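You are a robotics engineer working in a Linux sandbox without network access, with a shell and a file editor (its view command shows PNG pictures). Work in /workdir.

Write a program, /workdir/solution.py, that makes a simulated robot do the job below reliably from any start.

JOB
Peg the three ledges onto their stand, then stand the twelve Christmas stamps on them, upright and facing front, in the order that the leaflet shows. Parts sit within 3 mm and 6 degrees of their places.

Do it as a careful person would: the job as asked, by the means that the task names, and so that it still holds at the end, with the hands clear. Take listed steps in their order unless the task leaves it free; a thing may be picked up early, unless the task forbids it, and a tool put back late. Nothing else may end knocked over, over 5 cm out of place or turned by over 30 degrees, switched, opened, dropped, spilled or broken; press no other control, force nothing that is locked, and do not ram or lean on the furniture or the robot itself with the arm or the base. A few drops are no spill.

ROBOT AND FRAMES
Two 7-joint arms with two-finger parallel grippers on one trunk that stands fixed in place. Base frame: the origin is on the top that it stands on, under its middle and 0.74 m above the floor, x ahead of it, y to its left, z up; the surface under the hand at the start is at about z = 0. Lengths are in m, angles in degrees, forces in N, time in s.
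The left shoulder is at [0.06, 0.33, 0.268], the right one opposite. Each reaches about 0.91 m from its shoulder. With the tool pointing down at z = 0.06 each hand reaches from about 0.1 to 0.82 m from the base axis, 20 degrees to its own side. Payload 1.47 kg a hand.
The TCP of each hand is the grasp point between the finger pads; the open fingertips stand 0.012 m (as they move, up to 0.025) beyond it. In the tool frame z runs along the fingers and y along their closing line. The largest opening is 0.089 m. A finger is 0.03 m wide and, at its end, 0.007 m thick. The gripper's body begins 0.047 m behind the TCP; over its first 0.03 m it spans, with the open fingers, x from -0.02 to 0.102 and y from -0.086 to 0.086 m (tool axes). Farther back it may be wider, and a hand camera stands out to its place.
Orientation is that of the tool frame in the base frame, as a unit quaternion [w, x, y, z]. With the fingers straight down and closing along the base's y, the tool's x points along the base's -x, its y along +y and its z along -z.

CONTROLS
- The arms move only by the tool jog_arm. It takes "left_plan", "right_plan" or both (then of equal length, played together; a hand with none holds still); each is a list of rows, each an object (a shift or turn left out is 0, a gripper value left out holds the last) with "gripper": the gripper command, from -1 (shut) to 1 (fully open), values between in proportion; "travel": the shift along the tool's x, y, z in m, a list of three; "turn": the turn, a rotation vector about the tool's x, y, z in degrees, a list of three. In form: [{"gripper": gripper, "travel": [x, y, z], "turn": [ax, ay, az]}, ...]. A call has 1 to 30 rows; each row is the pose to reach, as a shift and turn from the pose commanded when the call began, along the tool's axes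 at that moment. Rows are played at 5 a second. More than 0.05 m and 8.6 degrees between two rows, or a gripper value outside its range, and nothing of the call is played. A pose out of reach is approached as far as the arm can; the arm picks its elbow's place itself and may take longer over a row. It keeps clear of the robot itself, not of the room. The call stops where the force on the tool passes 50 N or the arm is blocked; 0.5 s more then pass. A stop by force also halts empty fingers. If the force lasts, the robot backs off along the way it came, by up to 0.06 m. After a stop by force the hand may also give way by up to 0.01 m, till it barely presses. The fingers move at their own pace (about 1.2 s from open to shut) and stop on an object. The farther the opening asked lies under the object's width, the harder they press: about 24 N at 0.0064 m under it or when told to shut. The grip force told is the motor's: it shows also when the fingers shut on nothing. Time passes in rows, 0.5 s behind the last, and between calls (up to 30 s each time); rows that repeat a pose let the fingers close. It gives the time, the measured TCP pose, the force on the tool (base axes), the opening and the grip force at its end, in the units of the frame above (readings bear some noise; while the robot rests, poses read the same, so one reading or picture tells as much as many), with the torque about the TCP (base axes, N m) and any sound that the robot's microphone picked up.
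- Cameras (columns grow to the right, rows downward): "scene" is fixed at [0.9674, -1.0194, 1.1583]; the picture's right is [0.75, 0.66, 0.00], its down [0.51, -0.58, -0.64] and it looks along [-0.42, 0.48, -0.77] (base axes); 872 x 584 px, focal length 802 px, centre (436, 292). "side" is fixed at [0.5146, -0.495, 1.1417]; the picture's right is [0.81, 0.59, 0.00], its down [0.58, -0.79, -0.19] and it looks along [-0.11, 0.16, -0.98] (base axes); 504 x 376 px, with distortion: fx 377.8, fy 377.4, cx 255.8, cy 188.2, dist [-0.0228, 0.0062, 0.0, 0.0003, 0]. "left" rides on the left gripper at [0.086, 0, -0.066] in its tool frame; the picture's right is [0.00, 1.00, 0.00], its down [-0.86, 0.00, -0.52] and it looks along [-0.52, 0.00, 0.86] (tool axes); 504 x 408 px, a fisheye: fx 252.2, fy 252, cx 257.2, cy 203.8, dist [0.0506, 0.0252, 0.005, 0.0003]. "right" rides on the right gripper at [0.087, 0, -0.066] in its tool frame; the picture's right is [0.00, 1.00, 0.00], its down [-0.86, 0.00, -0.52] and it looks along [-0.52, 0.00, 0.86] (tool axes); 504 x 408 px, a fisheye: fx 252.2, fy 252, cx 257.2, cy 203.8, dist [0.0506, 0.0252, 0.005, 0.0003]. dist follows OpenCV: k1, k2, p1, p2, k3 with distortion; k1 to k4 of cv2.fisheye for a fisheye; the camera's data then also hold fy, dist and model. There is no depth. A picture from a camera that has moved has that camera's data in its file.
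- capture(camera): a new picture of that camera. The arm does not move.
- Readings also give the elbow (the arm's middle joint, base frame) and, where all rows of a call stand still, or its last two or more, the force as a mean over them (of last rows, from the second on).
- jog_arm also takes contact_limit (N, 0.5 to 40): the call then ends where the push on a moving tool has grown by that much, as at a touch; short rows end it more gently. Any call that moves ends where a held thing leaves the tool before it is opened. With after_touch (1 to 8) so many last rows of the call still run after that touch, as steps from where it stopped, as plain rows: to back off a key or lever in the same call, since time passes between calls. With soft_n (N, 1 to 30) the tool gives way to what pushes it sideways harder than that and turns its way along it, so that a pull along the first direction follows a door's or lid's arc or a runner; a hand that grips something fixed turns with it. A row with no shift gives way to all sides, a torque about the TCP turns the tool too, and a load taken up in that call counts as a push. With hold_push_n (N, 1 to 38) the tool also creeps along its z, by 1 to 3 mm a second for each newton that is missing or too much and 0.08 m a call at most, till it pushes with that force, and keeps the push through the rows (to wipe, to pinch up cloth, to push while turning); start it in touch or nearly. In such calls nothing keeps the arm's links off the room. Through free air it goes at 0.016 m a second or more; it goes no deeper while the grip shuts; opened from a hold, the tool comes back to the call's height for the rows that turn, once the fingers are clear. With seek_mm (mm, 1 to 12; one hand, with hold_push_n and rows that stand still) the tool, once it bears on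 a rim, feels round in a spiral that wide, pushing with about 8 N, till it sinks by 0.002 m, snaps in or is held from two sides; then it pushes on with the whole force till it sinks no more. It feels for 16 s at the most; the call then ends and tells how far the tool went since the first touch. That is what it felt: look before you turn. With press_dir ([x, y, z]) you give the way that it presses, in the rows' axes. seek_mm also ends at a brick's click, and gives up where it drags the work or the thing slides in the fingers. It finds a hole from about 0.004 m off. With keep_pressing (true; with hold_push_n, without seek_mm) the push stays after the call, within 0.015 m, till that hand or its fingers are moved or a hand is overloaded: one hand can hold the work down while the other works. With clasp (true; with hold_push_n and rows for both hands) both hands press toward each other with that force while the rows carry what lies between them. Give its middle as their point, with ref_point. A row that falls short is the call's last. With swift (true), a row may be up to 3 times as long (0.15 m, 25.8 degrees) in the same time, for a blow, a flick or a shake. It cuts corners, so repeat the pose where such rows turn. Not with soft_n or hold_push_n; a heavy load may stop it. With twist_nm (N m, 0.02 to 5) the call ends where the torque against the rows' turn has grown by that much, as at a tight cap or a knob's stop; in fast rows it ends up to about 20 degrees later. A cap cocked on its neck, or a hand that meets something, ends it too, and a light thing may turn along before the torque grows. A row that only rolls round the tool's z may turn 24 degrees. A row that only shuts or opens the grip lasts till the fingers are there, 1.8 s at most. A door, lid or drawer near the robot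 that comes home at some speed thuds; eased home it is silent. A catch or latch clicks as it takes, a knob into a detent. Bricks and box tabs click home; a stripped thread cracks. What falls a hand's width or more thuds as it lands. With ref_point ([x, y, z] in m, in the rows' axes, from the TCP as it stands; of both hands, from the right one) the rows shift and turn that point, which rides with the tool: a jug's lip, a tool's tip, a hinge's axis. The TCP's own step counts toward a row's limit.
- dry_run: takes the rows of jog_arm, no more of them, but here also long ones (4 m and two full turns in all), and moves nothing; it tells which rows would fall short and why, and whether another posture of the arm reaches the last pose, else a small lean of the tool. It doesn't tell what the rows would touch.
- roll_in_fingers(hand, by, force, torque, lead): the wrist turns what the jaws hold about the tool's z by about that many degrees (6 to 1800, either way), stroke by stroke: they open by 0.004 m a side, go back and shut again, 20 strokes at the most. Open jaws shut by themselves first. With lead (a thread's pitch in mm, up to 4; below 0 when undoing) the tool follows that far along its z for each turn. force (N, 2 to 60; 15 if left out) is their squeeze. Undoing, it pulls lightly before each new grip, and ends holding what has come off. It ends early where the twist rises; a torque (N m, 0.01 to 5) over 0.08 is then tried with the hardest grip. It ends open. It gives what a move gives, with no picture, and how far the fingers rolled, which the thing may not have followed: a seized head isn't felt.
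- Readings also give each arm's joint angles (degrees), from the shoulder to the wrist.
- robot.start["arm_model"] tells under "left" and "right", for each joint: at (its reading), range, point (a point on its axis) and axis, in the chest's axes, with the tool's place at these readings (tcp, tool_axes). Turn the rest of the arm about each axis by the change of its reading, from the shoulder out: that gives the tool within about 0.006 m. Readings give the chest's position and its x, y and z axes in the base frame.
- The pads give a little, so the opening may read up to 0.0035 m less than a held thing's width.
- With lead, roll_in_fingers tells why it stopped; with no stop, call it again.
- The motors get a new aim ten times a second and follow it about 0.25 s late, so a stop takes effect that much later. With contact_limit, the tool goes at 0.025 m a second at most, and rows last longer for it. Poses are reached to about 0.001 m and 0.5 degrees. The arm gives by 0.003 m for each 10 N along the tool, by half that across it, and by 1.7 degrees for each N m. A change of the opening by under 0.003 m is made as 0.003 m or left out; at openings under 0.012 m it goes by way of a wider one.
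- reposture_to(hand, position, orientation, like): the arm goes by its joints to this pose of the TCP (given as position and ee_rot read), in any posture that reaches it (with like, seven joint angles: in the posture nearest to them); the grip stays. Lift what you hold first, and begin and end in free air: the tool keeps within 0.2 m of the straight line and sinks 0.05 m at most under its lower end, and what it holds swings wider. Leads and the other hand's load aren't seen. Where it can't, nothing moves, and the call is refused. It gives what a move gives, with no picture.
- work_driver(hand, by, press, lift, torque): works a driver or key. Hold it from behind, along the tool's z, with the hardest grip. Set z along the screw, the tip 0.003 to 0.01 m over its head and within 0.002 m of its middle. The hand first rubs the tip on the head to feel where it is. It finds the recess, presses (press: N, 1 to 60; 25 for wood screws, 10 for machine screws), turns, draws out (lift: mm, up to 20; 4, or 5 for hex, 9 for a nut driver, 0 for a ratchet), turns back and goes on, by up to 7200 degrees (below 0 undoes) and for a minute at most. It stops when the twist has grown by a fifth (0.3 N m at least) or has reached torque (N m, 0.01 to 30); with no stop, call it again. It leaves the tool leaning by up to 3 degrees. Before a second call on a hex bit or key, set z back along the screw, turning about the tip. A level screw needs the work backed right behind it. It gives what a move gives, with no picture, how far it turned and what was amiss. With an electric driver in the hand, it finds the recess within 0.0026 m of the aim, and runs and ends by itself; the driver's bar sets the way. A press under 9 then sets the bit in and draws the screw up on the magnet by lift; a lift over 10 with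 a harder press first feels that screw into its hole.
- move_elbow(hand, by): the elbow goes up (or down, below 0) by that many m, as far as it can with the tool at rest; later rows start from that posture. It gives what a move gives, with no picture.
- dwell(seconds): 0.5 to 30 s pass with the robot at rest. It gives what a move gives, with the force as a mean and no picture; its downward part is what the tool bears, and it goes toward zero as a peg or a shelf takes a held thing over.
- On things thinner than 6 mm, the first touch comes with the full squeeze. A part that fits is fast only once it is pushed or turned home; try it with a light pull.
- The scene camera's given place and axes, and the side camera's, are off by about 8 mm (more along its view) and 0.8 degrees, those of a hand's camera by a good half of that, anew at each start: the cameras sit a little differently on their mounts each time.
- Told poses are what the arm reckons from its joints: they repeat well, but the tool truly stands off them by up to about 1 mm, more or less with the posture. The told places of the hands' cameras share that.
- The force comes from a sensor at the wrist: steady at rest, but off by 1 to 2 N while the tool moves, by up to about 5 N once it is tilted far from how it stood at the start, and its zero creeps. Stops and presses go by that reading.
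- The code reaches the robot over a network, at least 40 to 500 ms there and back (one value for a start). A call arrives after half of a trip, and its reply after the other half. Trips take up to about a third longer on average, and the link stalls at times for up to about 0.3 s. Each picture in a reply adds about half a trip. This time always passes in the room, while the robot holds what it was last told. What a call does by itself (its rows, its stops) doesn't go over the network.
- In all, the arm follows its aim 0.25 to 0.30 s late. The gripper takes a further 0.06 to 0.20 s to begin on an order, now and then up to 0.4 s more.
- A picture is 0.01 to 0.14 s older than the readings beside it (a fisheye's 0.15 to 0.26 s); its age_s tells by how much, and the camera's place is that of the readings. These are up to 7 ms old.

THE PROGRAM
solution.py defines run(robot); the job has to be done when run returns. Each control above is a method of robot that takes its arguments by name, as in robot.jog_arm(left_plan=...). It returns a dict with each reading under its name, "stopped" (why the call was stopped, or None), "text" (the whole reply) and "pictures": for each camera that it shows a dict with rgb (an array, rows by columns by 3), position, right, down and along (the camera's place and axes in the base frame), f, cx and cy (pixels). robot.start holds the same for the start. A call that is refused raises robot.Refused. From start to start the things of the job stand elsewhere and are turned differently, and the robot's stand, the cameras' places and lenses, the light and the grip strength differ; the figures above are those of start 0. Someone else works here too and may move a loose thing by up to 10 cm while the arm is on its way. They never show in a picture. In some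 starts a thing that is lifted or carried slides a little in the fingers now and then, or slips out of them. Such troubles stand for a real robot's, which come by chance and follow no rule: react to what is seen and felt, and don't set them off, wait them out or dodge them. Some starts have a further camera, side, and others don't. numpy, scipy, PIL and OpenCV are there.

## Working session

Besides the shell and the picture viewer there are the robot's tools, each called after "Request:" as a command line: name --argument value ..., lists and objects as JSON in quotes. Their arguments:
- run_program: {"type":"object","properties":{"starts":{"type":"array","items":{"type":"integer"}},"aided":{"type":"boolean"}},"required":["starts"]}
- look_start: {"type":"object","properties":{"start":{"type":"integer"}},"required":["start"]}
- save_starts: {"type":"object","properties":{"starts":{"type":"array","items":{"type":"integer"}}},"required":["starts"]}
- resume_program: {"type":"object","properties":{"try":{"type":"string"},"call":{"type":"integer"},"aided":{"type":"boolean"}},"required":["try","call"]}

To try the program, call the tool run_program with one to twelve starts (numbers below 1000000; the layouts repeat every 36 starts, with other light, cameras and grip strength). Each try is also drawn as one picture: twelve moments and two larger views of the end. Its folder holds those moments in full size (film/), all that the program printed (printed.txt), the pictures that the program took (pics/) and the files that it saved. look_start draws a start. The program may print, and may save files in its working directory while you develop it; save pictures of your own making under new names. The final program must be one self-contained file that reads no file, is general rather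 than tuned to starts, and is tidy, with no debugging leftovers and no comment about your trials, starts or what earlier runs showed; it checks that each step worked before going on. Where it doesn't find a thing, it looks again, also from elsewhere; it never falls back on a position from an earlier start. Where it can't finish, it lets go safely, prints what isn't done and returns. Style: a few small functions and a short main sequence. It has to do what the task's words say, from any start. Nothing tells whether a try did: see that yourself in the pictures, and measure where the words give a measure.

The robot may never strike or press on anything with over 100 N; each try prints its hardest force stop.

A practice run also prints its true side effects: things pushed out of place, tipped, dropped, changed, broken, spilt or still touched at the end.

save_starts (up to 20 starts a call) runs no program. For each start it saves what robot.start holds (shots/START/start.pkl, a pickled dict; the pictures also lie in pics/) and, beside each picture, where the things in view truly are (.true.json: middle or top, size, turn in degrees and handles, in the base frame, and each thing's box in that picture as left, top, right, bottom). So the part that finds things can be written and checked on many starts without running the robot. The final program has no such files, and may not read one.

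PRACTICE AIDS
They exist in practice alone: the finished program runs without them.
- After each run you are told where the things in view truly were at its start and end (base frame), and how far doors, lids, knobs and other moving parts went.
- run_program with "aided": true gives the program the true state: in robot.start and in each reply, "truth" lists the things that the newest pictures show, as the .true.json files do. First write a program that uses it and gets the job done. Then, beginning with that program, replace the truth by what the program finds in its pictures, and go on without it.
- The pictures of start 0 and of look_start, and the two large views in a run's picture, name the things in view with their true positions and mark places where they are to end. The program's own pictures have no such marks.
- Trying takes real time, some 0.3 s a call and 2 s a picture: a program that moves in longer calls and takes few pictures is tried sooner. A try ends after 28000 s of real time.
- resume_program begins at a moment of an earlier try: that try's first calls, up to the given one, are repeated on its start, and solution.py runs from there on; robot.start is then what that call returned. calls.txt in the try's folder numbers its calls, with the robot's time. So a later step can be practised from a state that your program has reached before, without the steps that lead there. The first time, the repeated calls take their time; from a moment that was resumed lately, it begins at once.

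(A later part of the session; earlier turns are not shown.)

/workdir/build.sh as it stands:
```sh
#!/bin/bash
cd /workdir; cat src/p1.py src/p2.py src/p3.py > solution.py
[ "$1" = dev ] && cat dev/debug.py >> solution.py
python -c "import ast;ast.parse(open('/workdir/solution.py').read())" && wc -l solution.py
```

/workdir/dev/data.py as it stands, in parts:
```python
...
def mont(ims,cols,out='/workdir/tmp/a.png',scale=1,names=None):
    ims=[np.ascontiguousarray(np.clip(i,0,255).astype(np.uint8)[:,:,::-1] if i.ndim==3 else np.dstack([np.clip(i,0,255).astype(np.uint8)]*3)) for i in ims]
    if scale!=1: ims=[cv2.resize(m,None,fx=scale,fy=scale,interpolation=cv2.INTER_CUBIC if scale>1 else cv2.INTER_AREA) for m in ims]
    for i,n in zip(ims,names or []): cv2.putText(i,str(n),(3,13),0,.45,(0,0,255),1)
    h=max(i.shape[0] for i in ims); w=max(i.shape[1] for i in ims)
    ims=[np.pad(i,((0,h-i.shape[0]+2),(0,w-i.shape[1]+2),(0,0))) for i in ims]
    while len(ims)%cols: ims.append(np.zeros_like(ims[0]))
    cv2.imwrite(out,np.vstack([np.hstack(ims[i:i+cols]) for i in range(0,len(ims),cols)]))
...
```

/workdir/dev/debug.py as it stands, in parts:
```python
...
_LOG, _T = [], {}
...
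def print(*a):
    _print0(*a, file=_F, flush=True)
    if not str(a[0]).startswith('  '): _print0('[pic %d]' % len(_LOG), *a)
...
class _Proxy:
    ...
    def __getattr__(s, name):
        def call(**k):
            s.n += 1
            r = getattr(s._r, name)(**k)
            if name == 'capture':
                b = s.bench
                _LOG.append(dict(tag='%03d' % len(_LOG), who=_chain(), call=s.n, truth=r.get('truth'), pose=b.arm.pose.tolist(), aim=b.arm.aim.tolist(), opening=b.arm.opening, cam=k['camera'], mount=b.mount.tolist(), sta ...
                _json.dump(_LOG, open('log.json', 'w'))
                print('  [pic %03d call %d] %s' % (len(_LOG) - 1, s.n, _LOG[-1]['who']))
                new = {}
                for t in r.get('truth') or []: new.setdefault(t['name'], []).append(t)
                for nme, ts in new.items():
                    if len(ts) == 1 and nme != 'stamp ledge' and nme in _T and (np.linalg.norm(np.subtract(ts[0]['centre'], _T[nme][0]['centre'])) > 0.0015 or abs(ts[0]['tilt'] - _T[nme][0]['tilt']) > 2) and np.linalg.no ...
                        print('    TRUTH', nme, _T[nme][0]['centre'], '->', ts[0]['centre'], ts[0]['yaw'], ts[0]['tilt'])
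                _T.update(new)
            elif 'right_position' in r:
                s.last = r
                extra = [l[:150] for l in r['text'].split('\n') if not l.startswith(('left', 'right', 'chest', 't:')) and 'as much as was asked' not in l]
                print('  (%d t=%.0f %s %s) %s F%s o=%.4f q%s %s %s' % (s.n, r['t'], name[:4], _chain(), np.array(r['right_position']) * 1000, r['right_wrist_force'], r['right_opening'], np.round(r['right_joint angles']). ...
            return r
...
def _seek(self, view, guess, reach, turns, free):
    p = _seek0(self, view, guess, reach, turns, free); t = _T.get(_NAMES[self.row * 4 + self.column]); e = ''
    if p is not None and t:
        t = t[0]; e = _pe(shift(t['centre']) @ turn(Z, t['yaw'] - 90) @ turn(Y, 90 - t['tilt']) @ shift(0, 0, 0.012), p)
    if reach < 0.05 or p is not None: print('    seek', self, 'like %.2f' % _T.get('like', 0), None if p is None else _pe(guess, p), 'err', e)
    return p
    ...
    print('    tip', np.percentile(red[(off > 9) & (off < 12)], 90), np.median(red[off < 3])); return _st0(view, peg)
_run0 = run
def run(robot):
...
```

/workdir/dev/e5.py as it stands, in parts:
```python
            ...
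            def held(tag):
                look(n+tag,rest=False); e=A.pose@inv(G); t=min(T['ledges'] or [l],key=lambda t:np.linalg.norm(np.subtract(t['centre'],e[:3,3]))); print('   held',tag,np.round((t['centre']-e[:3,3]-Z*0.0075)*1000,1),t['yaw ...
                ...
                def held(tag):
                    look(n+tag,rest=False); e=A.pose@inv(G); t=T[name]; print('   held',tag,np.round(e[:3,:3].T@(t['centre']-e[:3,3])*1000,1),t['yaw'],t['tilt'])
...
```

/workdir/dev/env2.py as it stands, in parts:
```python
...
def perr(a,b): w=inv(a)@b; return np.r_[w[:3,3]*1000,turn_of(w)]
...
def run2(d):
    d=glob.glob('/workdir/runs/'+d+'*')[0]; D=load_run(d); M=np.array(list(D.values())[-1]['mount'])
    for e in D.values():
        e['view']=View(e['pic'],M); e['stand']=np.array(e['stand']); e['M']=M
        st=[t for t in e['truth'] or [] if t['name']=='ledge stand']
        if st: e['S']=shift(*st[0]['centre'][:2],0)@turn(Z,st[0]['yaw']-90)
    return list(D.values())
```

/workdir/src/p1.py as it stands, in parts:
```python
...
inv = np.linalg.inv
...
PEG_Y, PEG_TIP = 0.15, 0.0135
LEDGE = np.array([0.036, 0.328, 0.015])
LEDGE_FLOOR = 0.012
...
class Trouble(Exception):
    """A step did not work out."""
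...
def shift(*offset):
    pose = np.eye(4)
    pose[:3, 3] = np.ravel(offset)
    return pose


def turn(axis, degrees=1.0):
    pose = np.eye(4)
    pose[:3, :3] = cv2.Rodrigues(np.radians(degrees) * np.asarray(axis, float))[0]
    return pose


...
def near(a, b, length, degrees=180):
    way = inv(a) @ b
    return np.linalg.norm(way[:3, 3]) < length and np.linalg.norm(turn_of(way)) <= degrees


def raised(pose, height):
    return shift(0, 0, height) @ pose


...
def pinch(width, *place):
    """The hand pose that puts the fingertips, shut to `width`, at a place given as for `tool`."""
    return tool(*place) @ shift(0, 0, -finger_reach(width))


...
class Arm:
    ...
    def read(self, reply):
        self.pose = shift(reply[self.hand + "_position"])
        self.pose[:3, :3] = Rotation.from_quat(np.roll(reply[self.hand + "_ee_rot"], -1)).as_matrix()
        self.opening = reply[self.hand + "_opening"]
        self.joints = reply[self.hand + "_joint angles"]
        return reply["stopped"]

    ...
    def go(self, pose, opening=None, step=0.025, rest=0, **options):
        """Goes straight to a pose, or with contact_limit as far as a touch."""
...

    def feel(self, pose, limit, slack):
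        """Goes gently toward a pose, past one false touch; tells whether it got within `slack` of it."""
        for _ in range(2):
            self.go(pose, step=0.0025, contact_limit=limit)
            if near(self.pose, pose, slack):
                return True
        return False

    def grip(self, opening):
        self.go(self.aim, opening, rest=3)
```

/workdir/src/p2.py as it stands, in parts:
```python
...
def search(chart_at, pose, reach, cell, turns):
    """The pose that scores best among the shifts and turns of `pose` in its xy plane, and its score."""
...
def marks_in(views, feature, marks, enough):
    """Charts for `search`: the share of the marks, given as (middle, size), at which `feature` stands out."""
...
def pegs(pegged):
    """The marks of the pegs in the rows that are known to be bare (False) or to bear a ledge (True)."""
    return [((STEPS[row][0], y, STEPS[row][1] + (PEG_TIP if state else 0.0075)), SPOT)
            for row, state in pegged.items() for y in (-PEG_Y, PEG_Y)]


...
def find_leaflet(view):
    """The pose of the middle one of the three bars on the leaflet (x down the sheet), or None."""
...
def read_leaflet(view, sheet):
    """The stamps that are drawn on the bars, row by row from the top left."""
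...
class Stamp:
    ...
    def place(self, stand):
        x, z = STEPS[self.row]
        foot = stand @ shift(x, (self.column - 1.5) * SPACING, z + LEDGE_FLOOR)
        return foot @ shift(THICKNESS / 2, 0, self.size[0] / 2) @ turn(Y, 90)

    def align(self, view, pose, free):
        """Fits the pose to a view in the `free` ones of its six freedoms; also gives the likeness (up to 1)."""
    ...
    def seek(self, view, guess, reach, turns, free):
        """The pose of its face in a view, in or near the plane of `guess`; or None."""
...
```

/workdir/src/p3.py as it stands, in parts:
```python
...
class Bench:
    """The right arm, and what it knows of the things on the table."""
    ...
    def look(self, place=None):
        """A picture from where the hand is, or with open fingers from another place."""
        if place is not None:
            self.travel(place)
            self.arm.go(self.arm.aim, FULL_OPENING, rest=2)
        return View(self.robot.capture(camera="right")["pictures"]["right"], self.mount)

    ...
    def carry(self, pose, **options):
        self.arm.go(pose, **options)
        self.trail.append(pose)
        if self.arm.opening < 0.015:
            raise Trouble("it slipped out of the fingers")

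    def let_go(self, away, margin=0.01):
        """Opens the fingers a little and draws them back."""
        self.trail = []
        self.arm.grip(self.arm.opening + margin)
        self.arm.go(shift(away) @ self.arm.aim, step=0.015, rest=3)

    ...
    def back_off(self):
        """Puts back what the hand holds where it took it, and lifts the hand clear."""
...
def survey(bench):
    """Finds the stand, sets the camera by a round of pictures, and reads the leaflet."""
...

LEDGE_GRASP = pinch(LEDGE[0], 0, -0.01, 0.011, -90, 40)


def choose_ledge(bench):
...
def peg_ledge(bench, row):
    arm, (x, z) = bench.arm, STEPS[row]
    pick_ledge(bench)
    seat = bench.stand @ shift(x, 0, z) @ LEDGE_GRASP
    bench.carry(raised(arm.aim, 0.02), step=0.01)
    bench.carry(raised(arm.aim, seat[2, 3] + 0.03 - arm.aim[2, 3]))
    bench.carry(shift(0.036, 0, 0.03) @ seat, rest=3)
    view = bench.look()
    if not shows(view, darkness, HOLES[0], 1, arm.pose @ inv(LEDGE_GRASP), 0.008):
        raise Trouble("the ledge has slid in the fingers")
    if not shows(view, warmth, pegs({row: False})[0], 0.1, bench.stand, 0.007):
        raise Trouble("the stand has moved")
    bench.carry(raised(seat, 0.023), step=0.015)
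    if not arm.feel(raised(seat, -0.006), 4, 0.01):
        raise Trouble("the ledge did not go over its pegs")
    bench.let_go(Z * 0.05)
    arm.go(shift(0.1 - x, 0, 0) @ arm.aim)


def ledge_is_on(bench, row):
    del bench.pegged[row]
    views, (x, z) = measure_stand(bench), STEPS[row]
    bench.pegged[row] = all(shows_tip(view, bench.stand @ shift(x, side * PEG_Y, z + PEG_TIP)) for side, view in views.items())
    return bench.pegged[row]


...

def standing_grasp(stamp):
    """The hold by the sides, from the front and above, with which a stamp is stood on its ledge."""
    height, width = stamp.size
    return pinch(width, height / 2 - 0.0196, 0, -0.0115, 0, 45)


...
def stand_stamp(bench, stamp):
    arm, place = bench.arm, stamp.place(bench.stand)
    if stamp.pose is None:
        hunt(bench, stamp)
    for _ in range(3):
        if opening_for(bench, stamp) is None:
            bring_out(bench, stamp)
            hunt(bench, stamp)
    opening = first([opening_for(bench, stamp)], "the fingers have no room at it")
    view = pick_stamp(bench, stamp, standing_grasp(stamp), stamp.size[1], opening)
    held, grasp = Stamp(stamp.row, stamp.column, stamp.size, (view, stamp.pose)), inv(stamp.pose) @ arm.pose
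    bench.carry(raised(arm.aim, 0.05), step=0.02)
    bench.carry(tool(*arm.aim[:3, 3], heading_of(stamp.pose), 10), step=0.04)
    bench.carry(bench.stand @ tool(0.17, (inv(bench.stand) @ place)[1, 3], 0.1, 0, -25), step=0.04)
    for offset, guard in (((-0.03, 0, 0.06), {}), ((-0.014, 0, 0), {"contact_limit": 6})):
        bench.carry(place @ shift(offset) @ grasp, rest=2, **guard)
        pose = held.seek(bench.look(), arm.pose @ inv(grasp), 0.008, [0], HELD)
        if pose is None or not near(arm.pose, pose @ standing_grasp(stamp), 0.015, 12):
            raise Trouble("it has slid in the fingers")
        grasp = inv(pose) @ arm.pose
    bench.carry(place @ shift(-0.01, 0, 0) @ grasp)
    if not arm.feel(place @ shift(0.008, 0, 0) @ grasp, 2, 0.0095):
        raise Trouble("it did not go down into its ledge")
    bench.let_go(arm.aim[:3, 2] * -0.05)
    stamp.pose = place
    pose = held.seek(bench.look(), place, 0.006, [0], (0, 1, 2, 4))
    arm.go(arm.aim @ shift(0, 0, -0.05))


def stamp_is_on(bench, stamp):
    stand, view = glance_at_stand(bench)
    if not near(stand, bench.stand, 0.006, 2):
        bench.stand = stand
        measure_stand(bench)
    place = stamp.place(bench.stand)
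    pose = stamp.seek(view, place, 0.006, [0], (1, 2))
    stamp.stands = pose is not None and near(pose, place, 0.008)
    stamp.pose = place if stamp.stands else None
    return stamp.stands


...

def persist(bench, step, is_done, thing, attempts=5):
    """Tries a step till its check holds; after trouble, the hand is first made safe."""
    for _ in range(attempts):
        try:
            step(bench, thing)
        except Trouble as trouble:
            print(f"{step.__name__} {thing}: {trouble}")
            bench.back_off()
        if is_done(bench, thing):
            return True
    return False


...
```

View /workdir/tmp/a.png

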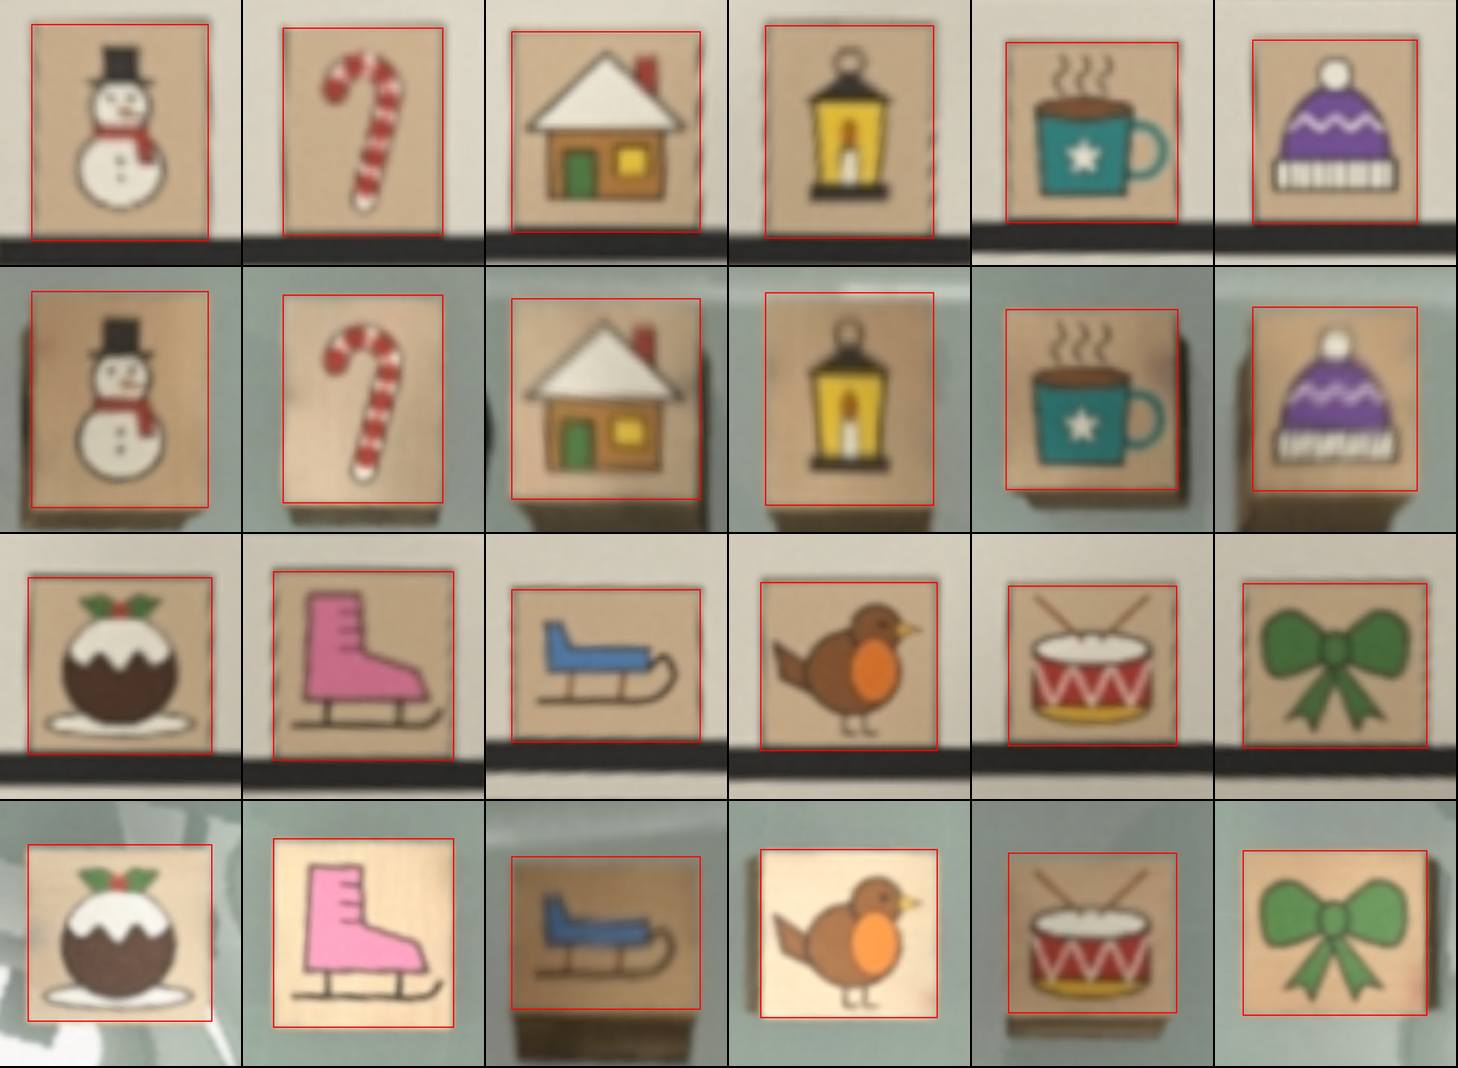

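```bash
cd /workdir && cat > tmp/b2.py <<'EOF'
exec(open('/workdir/dev/env2.py').read())
E=run2('015')
v=E[8]['view']; sh=find_leaflet(v); st=read_leaflet(v,sh)
e=E[-1]
for i,s in enumerate(st):
    pl=s.place(e['stand']); p=s.seek(e['view'],pl,0.006,[0],(1,2)); print(i,perr(pl,p),'%.2f'%s.align(e['view'],p,(1,2))[1], ['%.2f'%o.align(e['view'],pl,(1,2))[1] for o in st[:4]])
H=[e for e in E if e['who']=='stand_stamp/look']
for k,e in enumerate(H):
    out=[]
    for m in pegs({0:True,1:True,2:True}):
        f,sc=search(marks_in([e['view']],warmth,[m],0.1),e['stand'],0.012,0.0004,[0]); out.append('%.2f(%+.0f,%+.0f)'%(sc,*perr(e['stand'],f)[:2]))
    f,sc=search(marks_in([e['view']],warmth,pegs({0:True,1:True,2:True}),0.05),e['stand'],0.012,0.0004,[0])
    print(e['tag'],*out,'| %.2f'%sc,perr(e['stand'],f)[:2])
mont([H[k]['view'].rgb for k in (3,4,16,17,19,20,31,32,-6,-5,-3,-2)],4,names=[H[k]['tag'] for k in (3,4,16,17,19,20,31,32,-6,-5,-3,-2)])
EOF
python tmp/b2.py
```

```text
0 [ 1.5   0.71  1.34  0.    0.   -0.  ] 0.85 ['0.84', '0.16', '-0.04', '0.14']
1 [ 1.5   0.44  1.15  0.    0.   -0.  ] 0.95 ['0.18', '0.93', '0.02', '0.15']
2 [ 1.5   0.28  0.85  0.    0.   -0.  ] 0.97 ['0.08', '0.10', '0.96', '0.19']
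3 [ 3.    1.43 -1.56  0.    0.   -0.  ] 0.95 ['-0.06', '0.05', '0.11', '0.94']
4 [ 3.   -0.77 -0.16  0.    0.   -0.  ] 0.96 ['0.18', '0.08', '0.03', '0.09']
5 [ 1.5   0.47  0.55  0.    0.   -0.  ] 0.96 ['0.18', '0.09', '0.09', '-0.07']
6 [ 1.5   0.59  1.08  0.    0.   -0.  ] 0.96 ['0.29', '0.15', '0.28', '0.22']
7 [ 3.    1.35 -0.64  0.    0.   -0.  ] 0.97 ['0.16', '0.28', '0.00', '-0.01']
8 [ 1.5   0.46 -0.05  0.    0.   -0.  ] 0.91 ['0.06', '0.05', '0.09', '0.04']
9 [ 3.    0.15  0.37  0.    0.   -0.  ] 0.97 ['0.10', '0.13', '0.36', '0.37']
10 [ 3.    0.12 -0.07  0.    0.   -0.  ] 0.93 ['0.14', '0.14', '0.33', '0.11']
11 [ 3.    1.14  0.51  0.    0.   -0.  ] 0.96 ['0.02', '0.07', '0.12', '0.14']
037 0.64(+2,+1) 0.00(-12,-0) 0.77(+1,+1) 0.00(-12,-12) 0.08(-12,-10) 0.00(-12,-12) | 0.31 [1.2 0.8]
038 0.71(+2,+1) 0.00(-12,-12) 0.81(+0,+0) 0.00(-12,-12) 0.00(-12,-12) 0.00(-12,-12) | 0.32 [0.8 0.8]
039 0.70(+3,+1) 0.00(-12,-12) 0.78(+1,+0) 0.00(-12,-12) 0.00(-12,-12) 0.00(-12,-12) | 0.32 [1.6 0.4]
047 0.60(-11,-6) 0.53(+4,-4) 0.74(+2,+2) 0.71(+1,-4) 0.63(-2,-0) 0.00(-12,-12) | 0.70 [-0.4  0. ]
048 0.62(+2,+2) 0.01(-12,-10) 0.80(+0,+2) 0.00(-12,-12) 0.00(-12,-12) 0.00(-12,-12) | 0.31 [1.2 2. ]
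054 0.64(+4,+3) 0.53(+4,-4) 0.74(+2,+2) 0.74(+1,-4) 0.44(-2,-1) 0.00(-12,-12) | 0.65 [-0.8  0. ]
055 0.61(+2,+2) 0.01(-12,-8) 0.80(+1,+2) 0.00(-12,-12) 0.00(-12,-12) 0.00(-12,-12) | 0.31 [1.2 1.6]
056 0.67(+2,+2) 0.57(+3,-4) 0.78(+1,+2) 0.00(-12,+0) 0.00(-12,-12) 0.00(-12,-12) | 0.43 [0.  0.4]
060 0.43(+4,+4) 0.63(+5,-4) 0.70(+2,+4) 0.85(+2,-3) 0.00(-12,+12) 0.77(-1,-0) | 0.67 [0.4 0.4]
061 0.00(-12,-12) 0.62(+3,-4) 0.00(-12,-12) 0.50(-0,-4) 0.00(-12,-12) 0.00(-12,-12) | 0.26 [ 0.4 -3.6]
062 0.34(+2,+4) 0.66(+3,-3) 0.00(-6,+10) 0.88(+2,-2) 0.00(-12,-12) 0.00(-12,-12) | 0.37 [0.4 0. ]
066 0.04(-6,+12) 0.70(+4,-1) 0.00(-12,-12) 0.89(+2,-1) 0.00(-12,-12) 0.20(-12,+8) | 0.32 [ 2.8 -0.8]
067 0.00(-12,-12) 0.83(-12,+4) 0.00(-12,-12) 0.90(+1,-2) 0.00(-12,-12) 0.00(-12,-12) | 0.32 [ 2.  -1.2]
068 0.00(-12,-12) 0.77(+3,-1) 0.00(-12,-12) 0.90(+2,-1) 0.00(-12,-12) 0.00(-12,-12) | 0.33 [ 2.4 -0.8]
072 0.81(-6,+12) 0.03(+12,-12) 0.64(+4,+1) 0.26(-12,-9) 0.79(+2,+0) 0.00(-12,-12) | 0.42 [2.  1.6]
073 0.42(-12,+12) 0.00(-12,-12) 0.70(+4,+2) 0.00(-12,-12) 0.82(+0,+0) 0.00(-12,-12) | 0.21 [ 1.2 -1.2]
074 0.17(-12,-10) 0.08(+11,-12) 0.70(+3,+1) 0.00(-12,-12) 0.80(+1,+0) 0.00(-12,-12) | 0.36 [0.8 0.8]
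078 0.00(-12,-12) 0.00(-12,-12) 0.80(-12,+12) 0.59(+3,-4) 0.77(+2,+2) 0.72(+1,-4) | 0.57 [0.4 0. ]
079 0.00(-12,-12) 0.00(-12,-12) 0.86(-12,+6) 0.00(-12,-12) 0.44(-1,+3) 0.00(-12,-12) | 0.22 [0.8 2.8]
080 0.37(+8,-11) 0.07(+12,-11) 0.88(-11,+12) 0.64(+4,-5) 0.79(+2,+2) 0.01(-12,-10) | 0.52 [0.  0.8]
084 0.37(+12,-0) 0.00(-12,-12) 0.82(-10,+4) 0.70(+4,-3) 0.75(+1,+2) 0.81(+2,-2) | 0.46 [ 2.  -1.2]
085 0.00(-12,-12) 0.00(-12,-12) 0.00(-12,-12) 0.71(+4,-5) 0.00(-12,-12) 0.19(+0,-5) | 0.20 [ 0.8 -3.6]
086 0.48(+8,-12) 0.02(+12,+12) 0.83(-5,+6) 0.77(+3,-3) 0.03(-12,+6) 0.83(+1,-2) | 0.52 [-0.4  0.4]
090 0.49(+12,-8) 0.25(-8,+6) 0.00(-12,-12) 0.78(+5,-2) 0.00(-12,-12) 0.85(+2,-1) | 0.44 [0.4 1.2]
091 0.00(-12,-12) 0.32(-3,-8) 0.00(-12,-12) 0.80(+2,-1) 0.00(-12,-12) 0.88(+2,-2) | 0.32 [ 0.4 -0.4]
092 0.19(-12,-1) 0.27(+6,+12) 0.00(-12,-12) 0.83(+3,-1) 0.00(-12,-12) 0.86(+2,-1) | 0.34 [ 5.2 -1.6]
099 0.28(-7,-12) 0.00(-12,-12) 0.51(+12,+0) 0.08(-12,-2) 0.69(+3,+1) 0.10(-12,-8) | 0.31 [-12.   -3.2]
100 0.56(-4,-1) 0.00(-12,-12) 0.66(-0,+11) 0.00(-12,-12) 0.61(-2,+0) 0.00(-12,-12) | 0.19 [  9.2 -12. ]
101 0.18(+11,-4) 0.00(-12,-12) 0.10(+6,-8) 0.10(+6,-11) 0.63(+2,+1) 0.00(-12,-12) | 0.15 [10.8  3.6]
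105 0.00(-12,-12) 0.00(-12,-12) 0.00(-12,-12) 0.02(+12,+12) 0.63(-12,-8) 0.66(+3,-4) | 0.27 [0.8 0. ]
106 0.00(-12,-12) 0.00(-12,-12) 0.00(-12,-12) 0.00(-12,-12) 0.60(+2,+2) 0.03(-12,-10) | 0.15 [2. 2.]
107 0.00(-12,-12) 0.00(-12,-12) 0.18(+1,+2) 0.10(+12,-10) 0.67(+2,+2) 0.70(+2,-3) | 0.38 [-0.4  0.4]
114 0.00(-12,-12) 0.00(-12,-12) 0.00(+12,-12) 0.00(-12,-12) 0.37(+4,+4) 0.66(+4,-3) | 0.23 [1.2 0.4]
115 0.00(-12,-12) 0.00(-12,-12) 0.00(-12,-12) 0.00(-12,-12) 0.00(-9,+12) 0.66(+0,-2) | 0.15 [ 0.4 -1.6]
116 0.00(-12,-12) 0.00(-12,-12) 0.25(+11,-12) 0.12(+12,-0) 0.31(-12,-4) 0.69(+3,-2) | 0.22 [2.  0.8]
120 0.00(-12,-12) 0.48(+12,+12) 0.24(-12,+1) 0.48(+1,+4) 0.01(-2,+12) 0.75(+3,-1) | 0.30 [-11.6   2.4]
121 0.00(-12,-12) 0.33(+6,+10) 0.00(-12,-12) 0.60(+8,-12) 0.00(-12,-12) 0.81(-12,+4) | 0.19 [-12.   -9.6]
122 0.00(-12,-12) 0.27(-12,-12) 0.21(-12,-3) 0.49(+12,-3) 0.00(-12,-12) 0.82(+2,-1) | 0.31 [-7.6  2. ]
```

View /workdir/tmp/a.png

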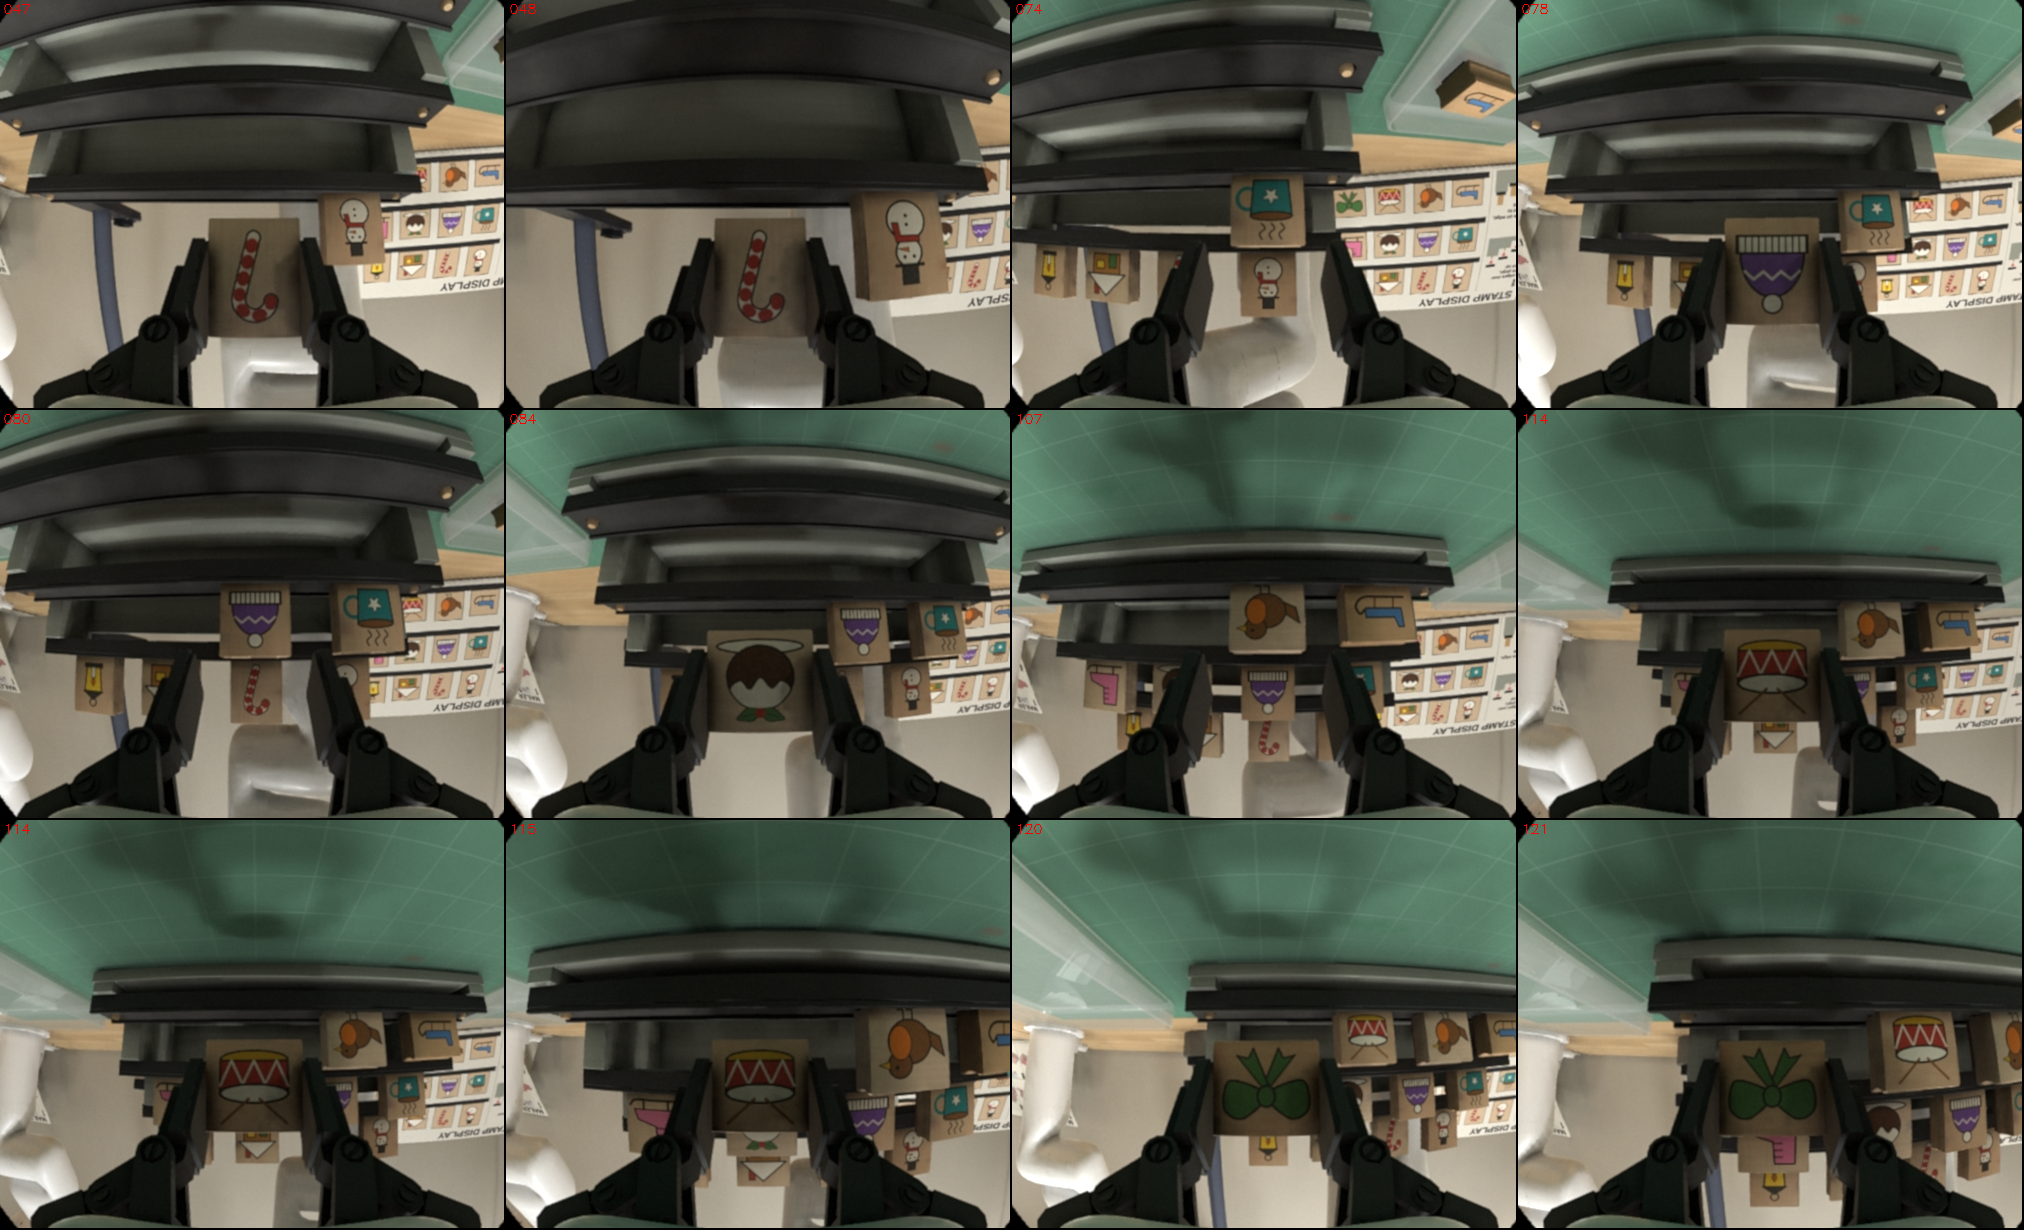

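```bash
cd /workdir && python - <<'EOF'
import re
p=open('src/p1.py').read()
a=p.index('    def feel(self'); b=p.index('    def grip(self')
p=p[:a]+'''    def feel(self, pose, limit, slack):
        """Goes gently toward a pose, past brief touches; tells whether it got within `slack` of it."""
        for _ in range(6):
            before = self.pose
            self.go(pose, step=0.0025, contact_limit=limit)
            if near(self.pose, pose, slack) or near(self.pose, before, 0.0005):
                break
        return near(self.pose, pose, slack)

'''+p[b:]
open('src/p1.py','w').write(p)
p=open('src/p3.py').read()
p=p.replace('''    def let_go(self''','''    def set_in(self, pose, rim, tries, limit):
        """Lowers what is held past a rim of that height till it bears; `tries` are shifts aside, each with its slack."""
        arm = self.arm
        for aside, slack in tries:
            aim = shift(*aside, 0) @ pose
            arm.go(raised(aim, rim + 0.005), step=0.01)
            if arm.feel(raised(aim, -0.007), limit, 0.007 + slack):
                if arm.pose[2, 3] < aim[2, 3] - 0.005:
                    raise Trouble("there is nothing under it")
                return
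            arm.go(raised(arm.aim, 0.004))
        raise Trouble("it does not go down into its place")

    def let_go(self''')
p=p.replace('''    bench.carry(raised(seat, 0.023), step=0.015)
    if not arm.feel(raised(seat, -0.006), 4, 0.01):
        raise Trouble("the ledge did not go over its pegs")
''','''    bench.carry(raised(seat, 0.023), step=0.015)
    bench.set_in(seat, PEG_TIP + 0.003, PEG_TRIES, 5)
''')
p=p.replace('''LEDGE_GRASP = pinch(LEDGE[0], 0, -0.01, 0.011, -90, 40)
''','''LEDGE_GRASP = pinch(LEDGE[0], 0, -0.01, 0.011, -90, 40)
PEG_TRIES = [(aside, 0.003) for aside in ((0, 0), (-0.0015, 0), (0.0015, 0), (0, -0.0015), (0, 0.0015))]
''')
p=p.replace('''def standing_grasp(stamp):''','''LIP_TRIES = [((x, 0), slack) for slack in (0.001, 0.002) for x in (0, -0.002, 0.002)]


def standing_grasp(stamp):''')
p=p.replace('''        grasp = inv(pose) @ arm.pose
    bench.carry(place @ shift(-0.01, 0, 0) @ grasp)
    if not arm.feel(place @ shift(0.008, 0, 0) @ grasp, 2, 0.0095):
        raise Trouble("it did not go down into its ledge")
''','''        if not near(pose @ grasp, arm.pose, 0.0025, 4):
            grasp = inv(pose) @ arm.pose
    bench.set_in(place @ grasp, LEDGE[2] - LEDGE_FLOOR, LIP_TRIES, 2)
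''')
p=p.replace('''    stamp.pose = place
    pose = held.seek(bench.look(), place, 0.006, [0], (0, 1, 2, 4))
    arm.go(arm.aim @ shift(0, 0, -0.05))
''','''    arm.go(arm.aim @ shift(0, 0, -0.05))
''')
p=p.replace('''    place = stamp.place(bench.stand)
    pose = stamp.seek(view, place, 0.006, [0], (1, 2))
    stamp.stands = pose is not None and near(pose, place, 0.008)
    stamp.pose = place if stamp.stands else None
    return stamp.stands
''','''    for other in bench.stamps:
        if other.stands or other is stamp:
            place = other.place(bench.stand)
            pose = other.seek(view, place, 0.006, [0], (1, 2))
            other.stands = pose is not None and near(pose, place, 0.008)
            other.pose = place if other.stands else None
    return stamp.stands
''')
p=p.replace('''    del bench.pegged[row]
''','''    bench.pegged.pop(row, None)
''')
a=p.index('def persist(')
p=p[:a]+'''def persist(bench, step, is_done, thing, attempts):
    """Tries a step till its check holds; after trouble, the hand is first made safe."""
    for _ in range(attempts):
        try:
            step(bench, thing)
        except (Trouble, bench.robot.Refused) as trouble:
            print(f"{step.__name__} {thing}: {trouble}")
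            bench.back_off()
        if is_done(bench, thing):
            return True
    return False


def run(robot):
    bench, left = Bench(robot), Arm(robot, "left")
    try:
        left.go(shift(0.36, 0.5, 0.34) @ turn(Z, 45) @ shift(-left.aim[:3, 3]) @ left.aim, step=0.04)
        survey(bench)
        for row in (2, 1, 0):
            if not persist(bench, peg_ledge, ledge_is_on, row, 5):
                raise Trouble(f"ledge {row + 1} is not on its pegs")
        bench.ledges = []
        for stamp in bench.stamps * 2:
            if not stamp.stands:
                persist(bench, stand_stamp, stamp_is_on, stamp, 2)
    except (Trouble, robot.Refused) as trouble:
        print(f"Stopped: {trouble}")
    for stamp in bench.stamps:
        if not stamp.stands:
            print(f"Not done: {stamp}")
'''
open('src/p3.py','w').write(p)
d=open('dev/debug.py').read()
d=d.replace("    if reach < 0.05 or p is not None: print(","    if _sys._getframe(1).f_code.co_name == 'stamp_is_on' and p is not None and _T['like'] > 0.85: return p\n    if reach < 0.05 or p is not None: print(")
d=d.replace("_run0 = run","""_si0 = Bench.set_in
def _set_in(self, pose, *a):
    _si0(self, pose, *a); print('    SETIN', (self.arm.pose[:3, 3] - pose[:3, 3]) * 1000)
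Bench.set_in = _set_in
_run0 = run""")
d=d.replace("        print('    TRUTH', nme,","        print('    TRUTH', nme,")
open('dev/debug.py','w').write(d)
EOF
./build.sh dev
```

```text
943 solution.py
```

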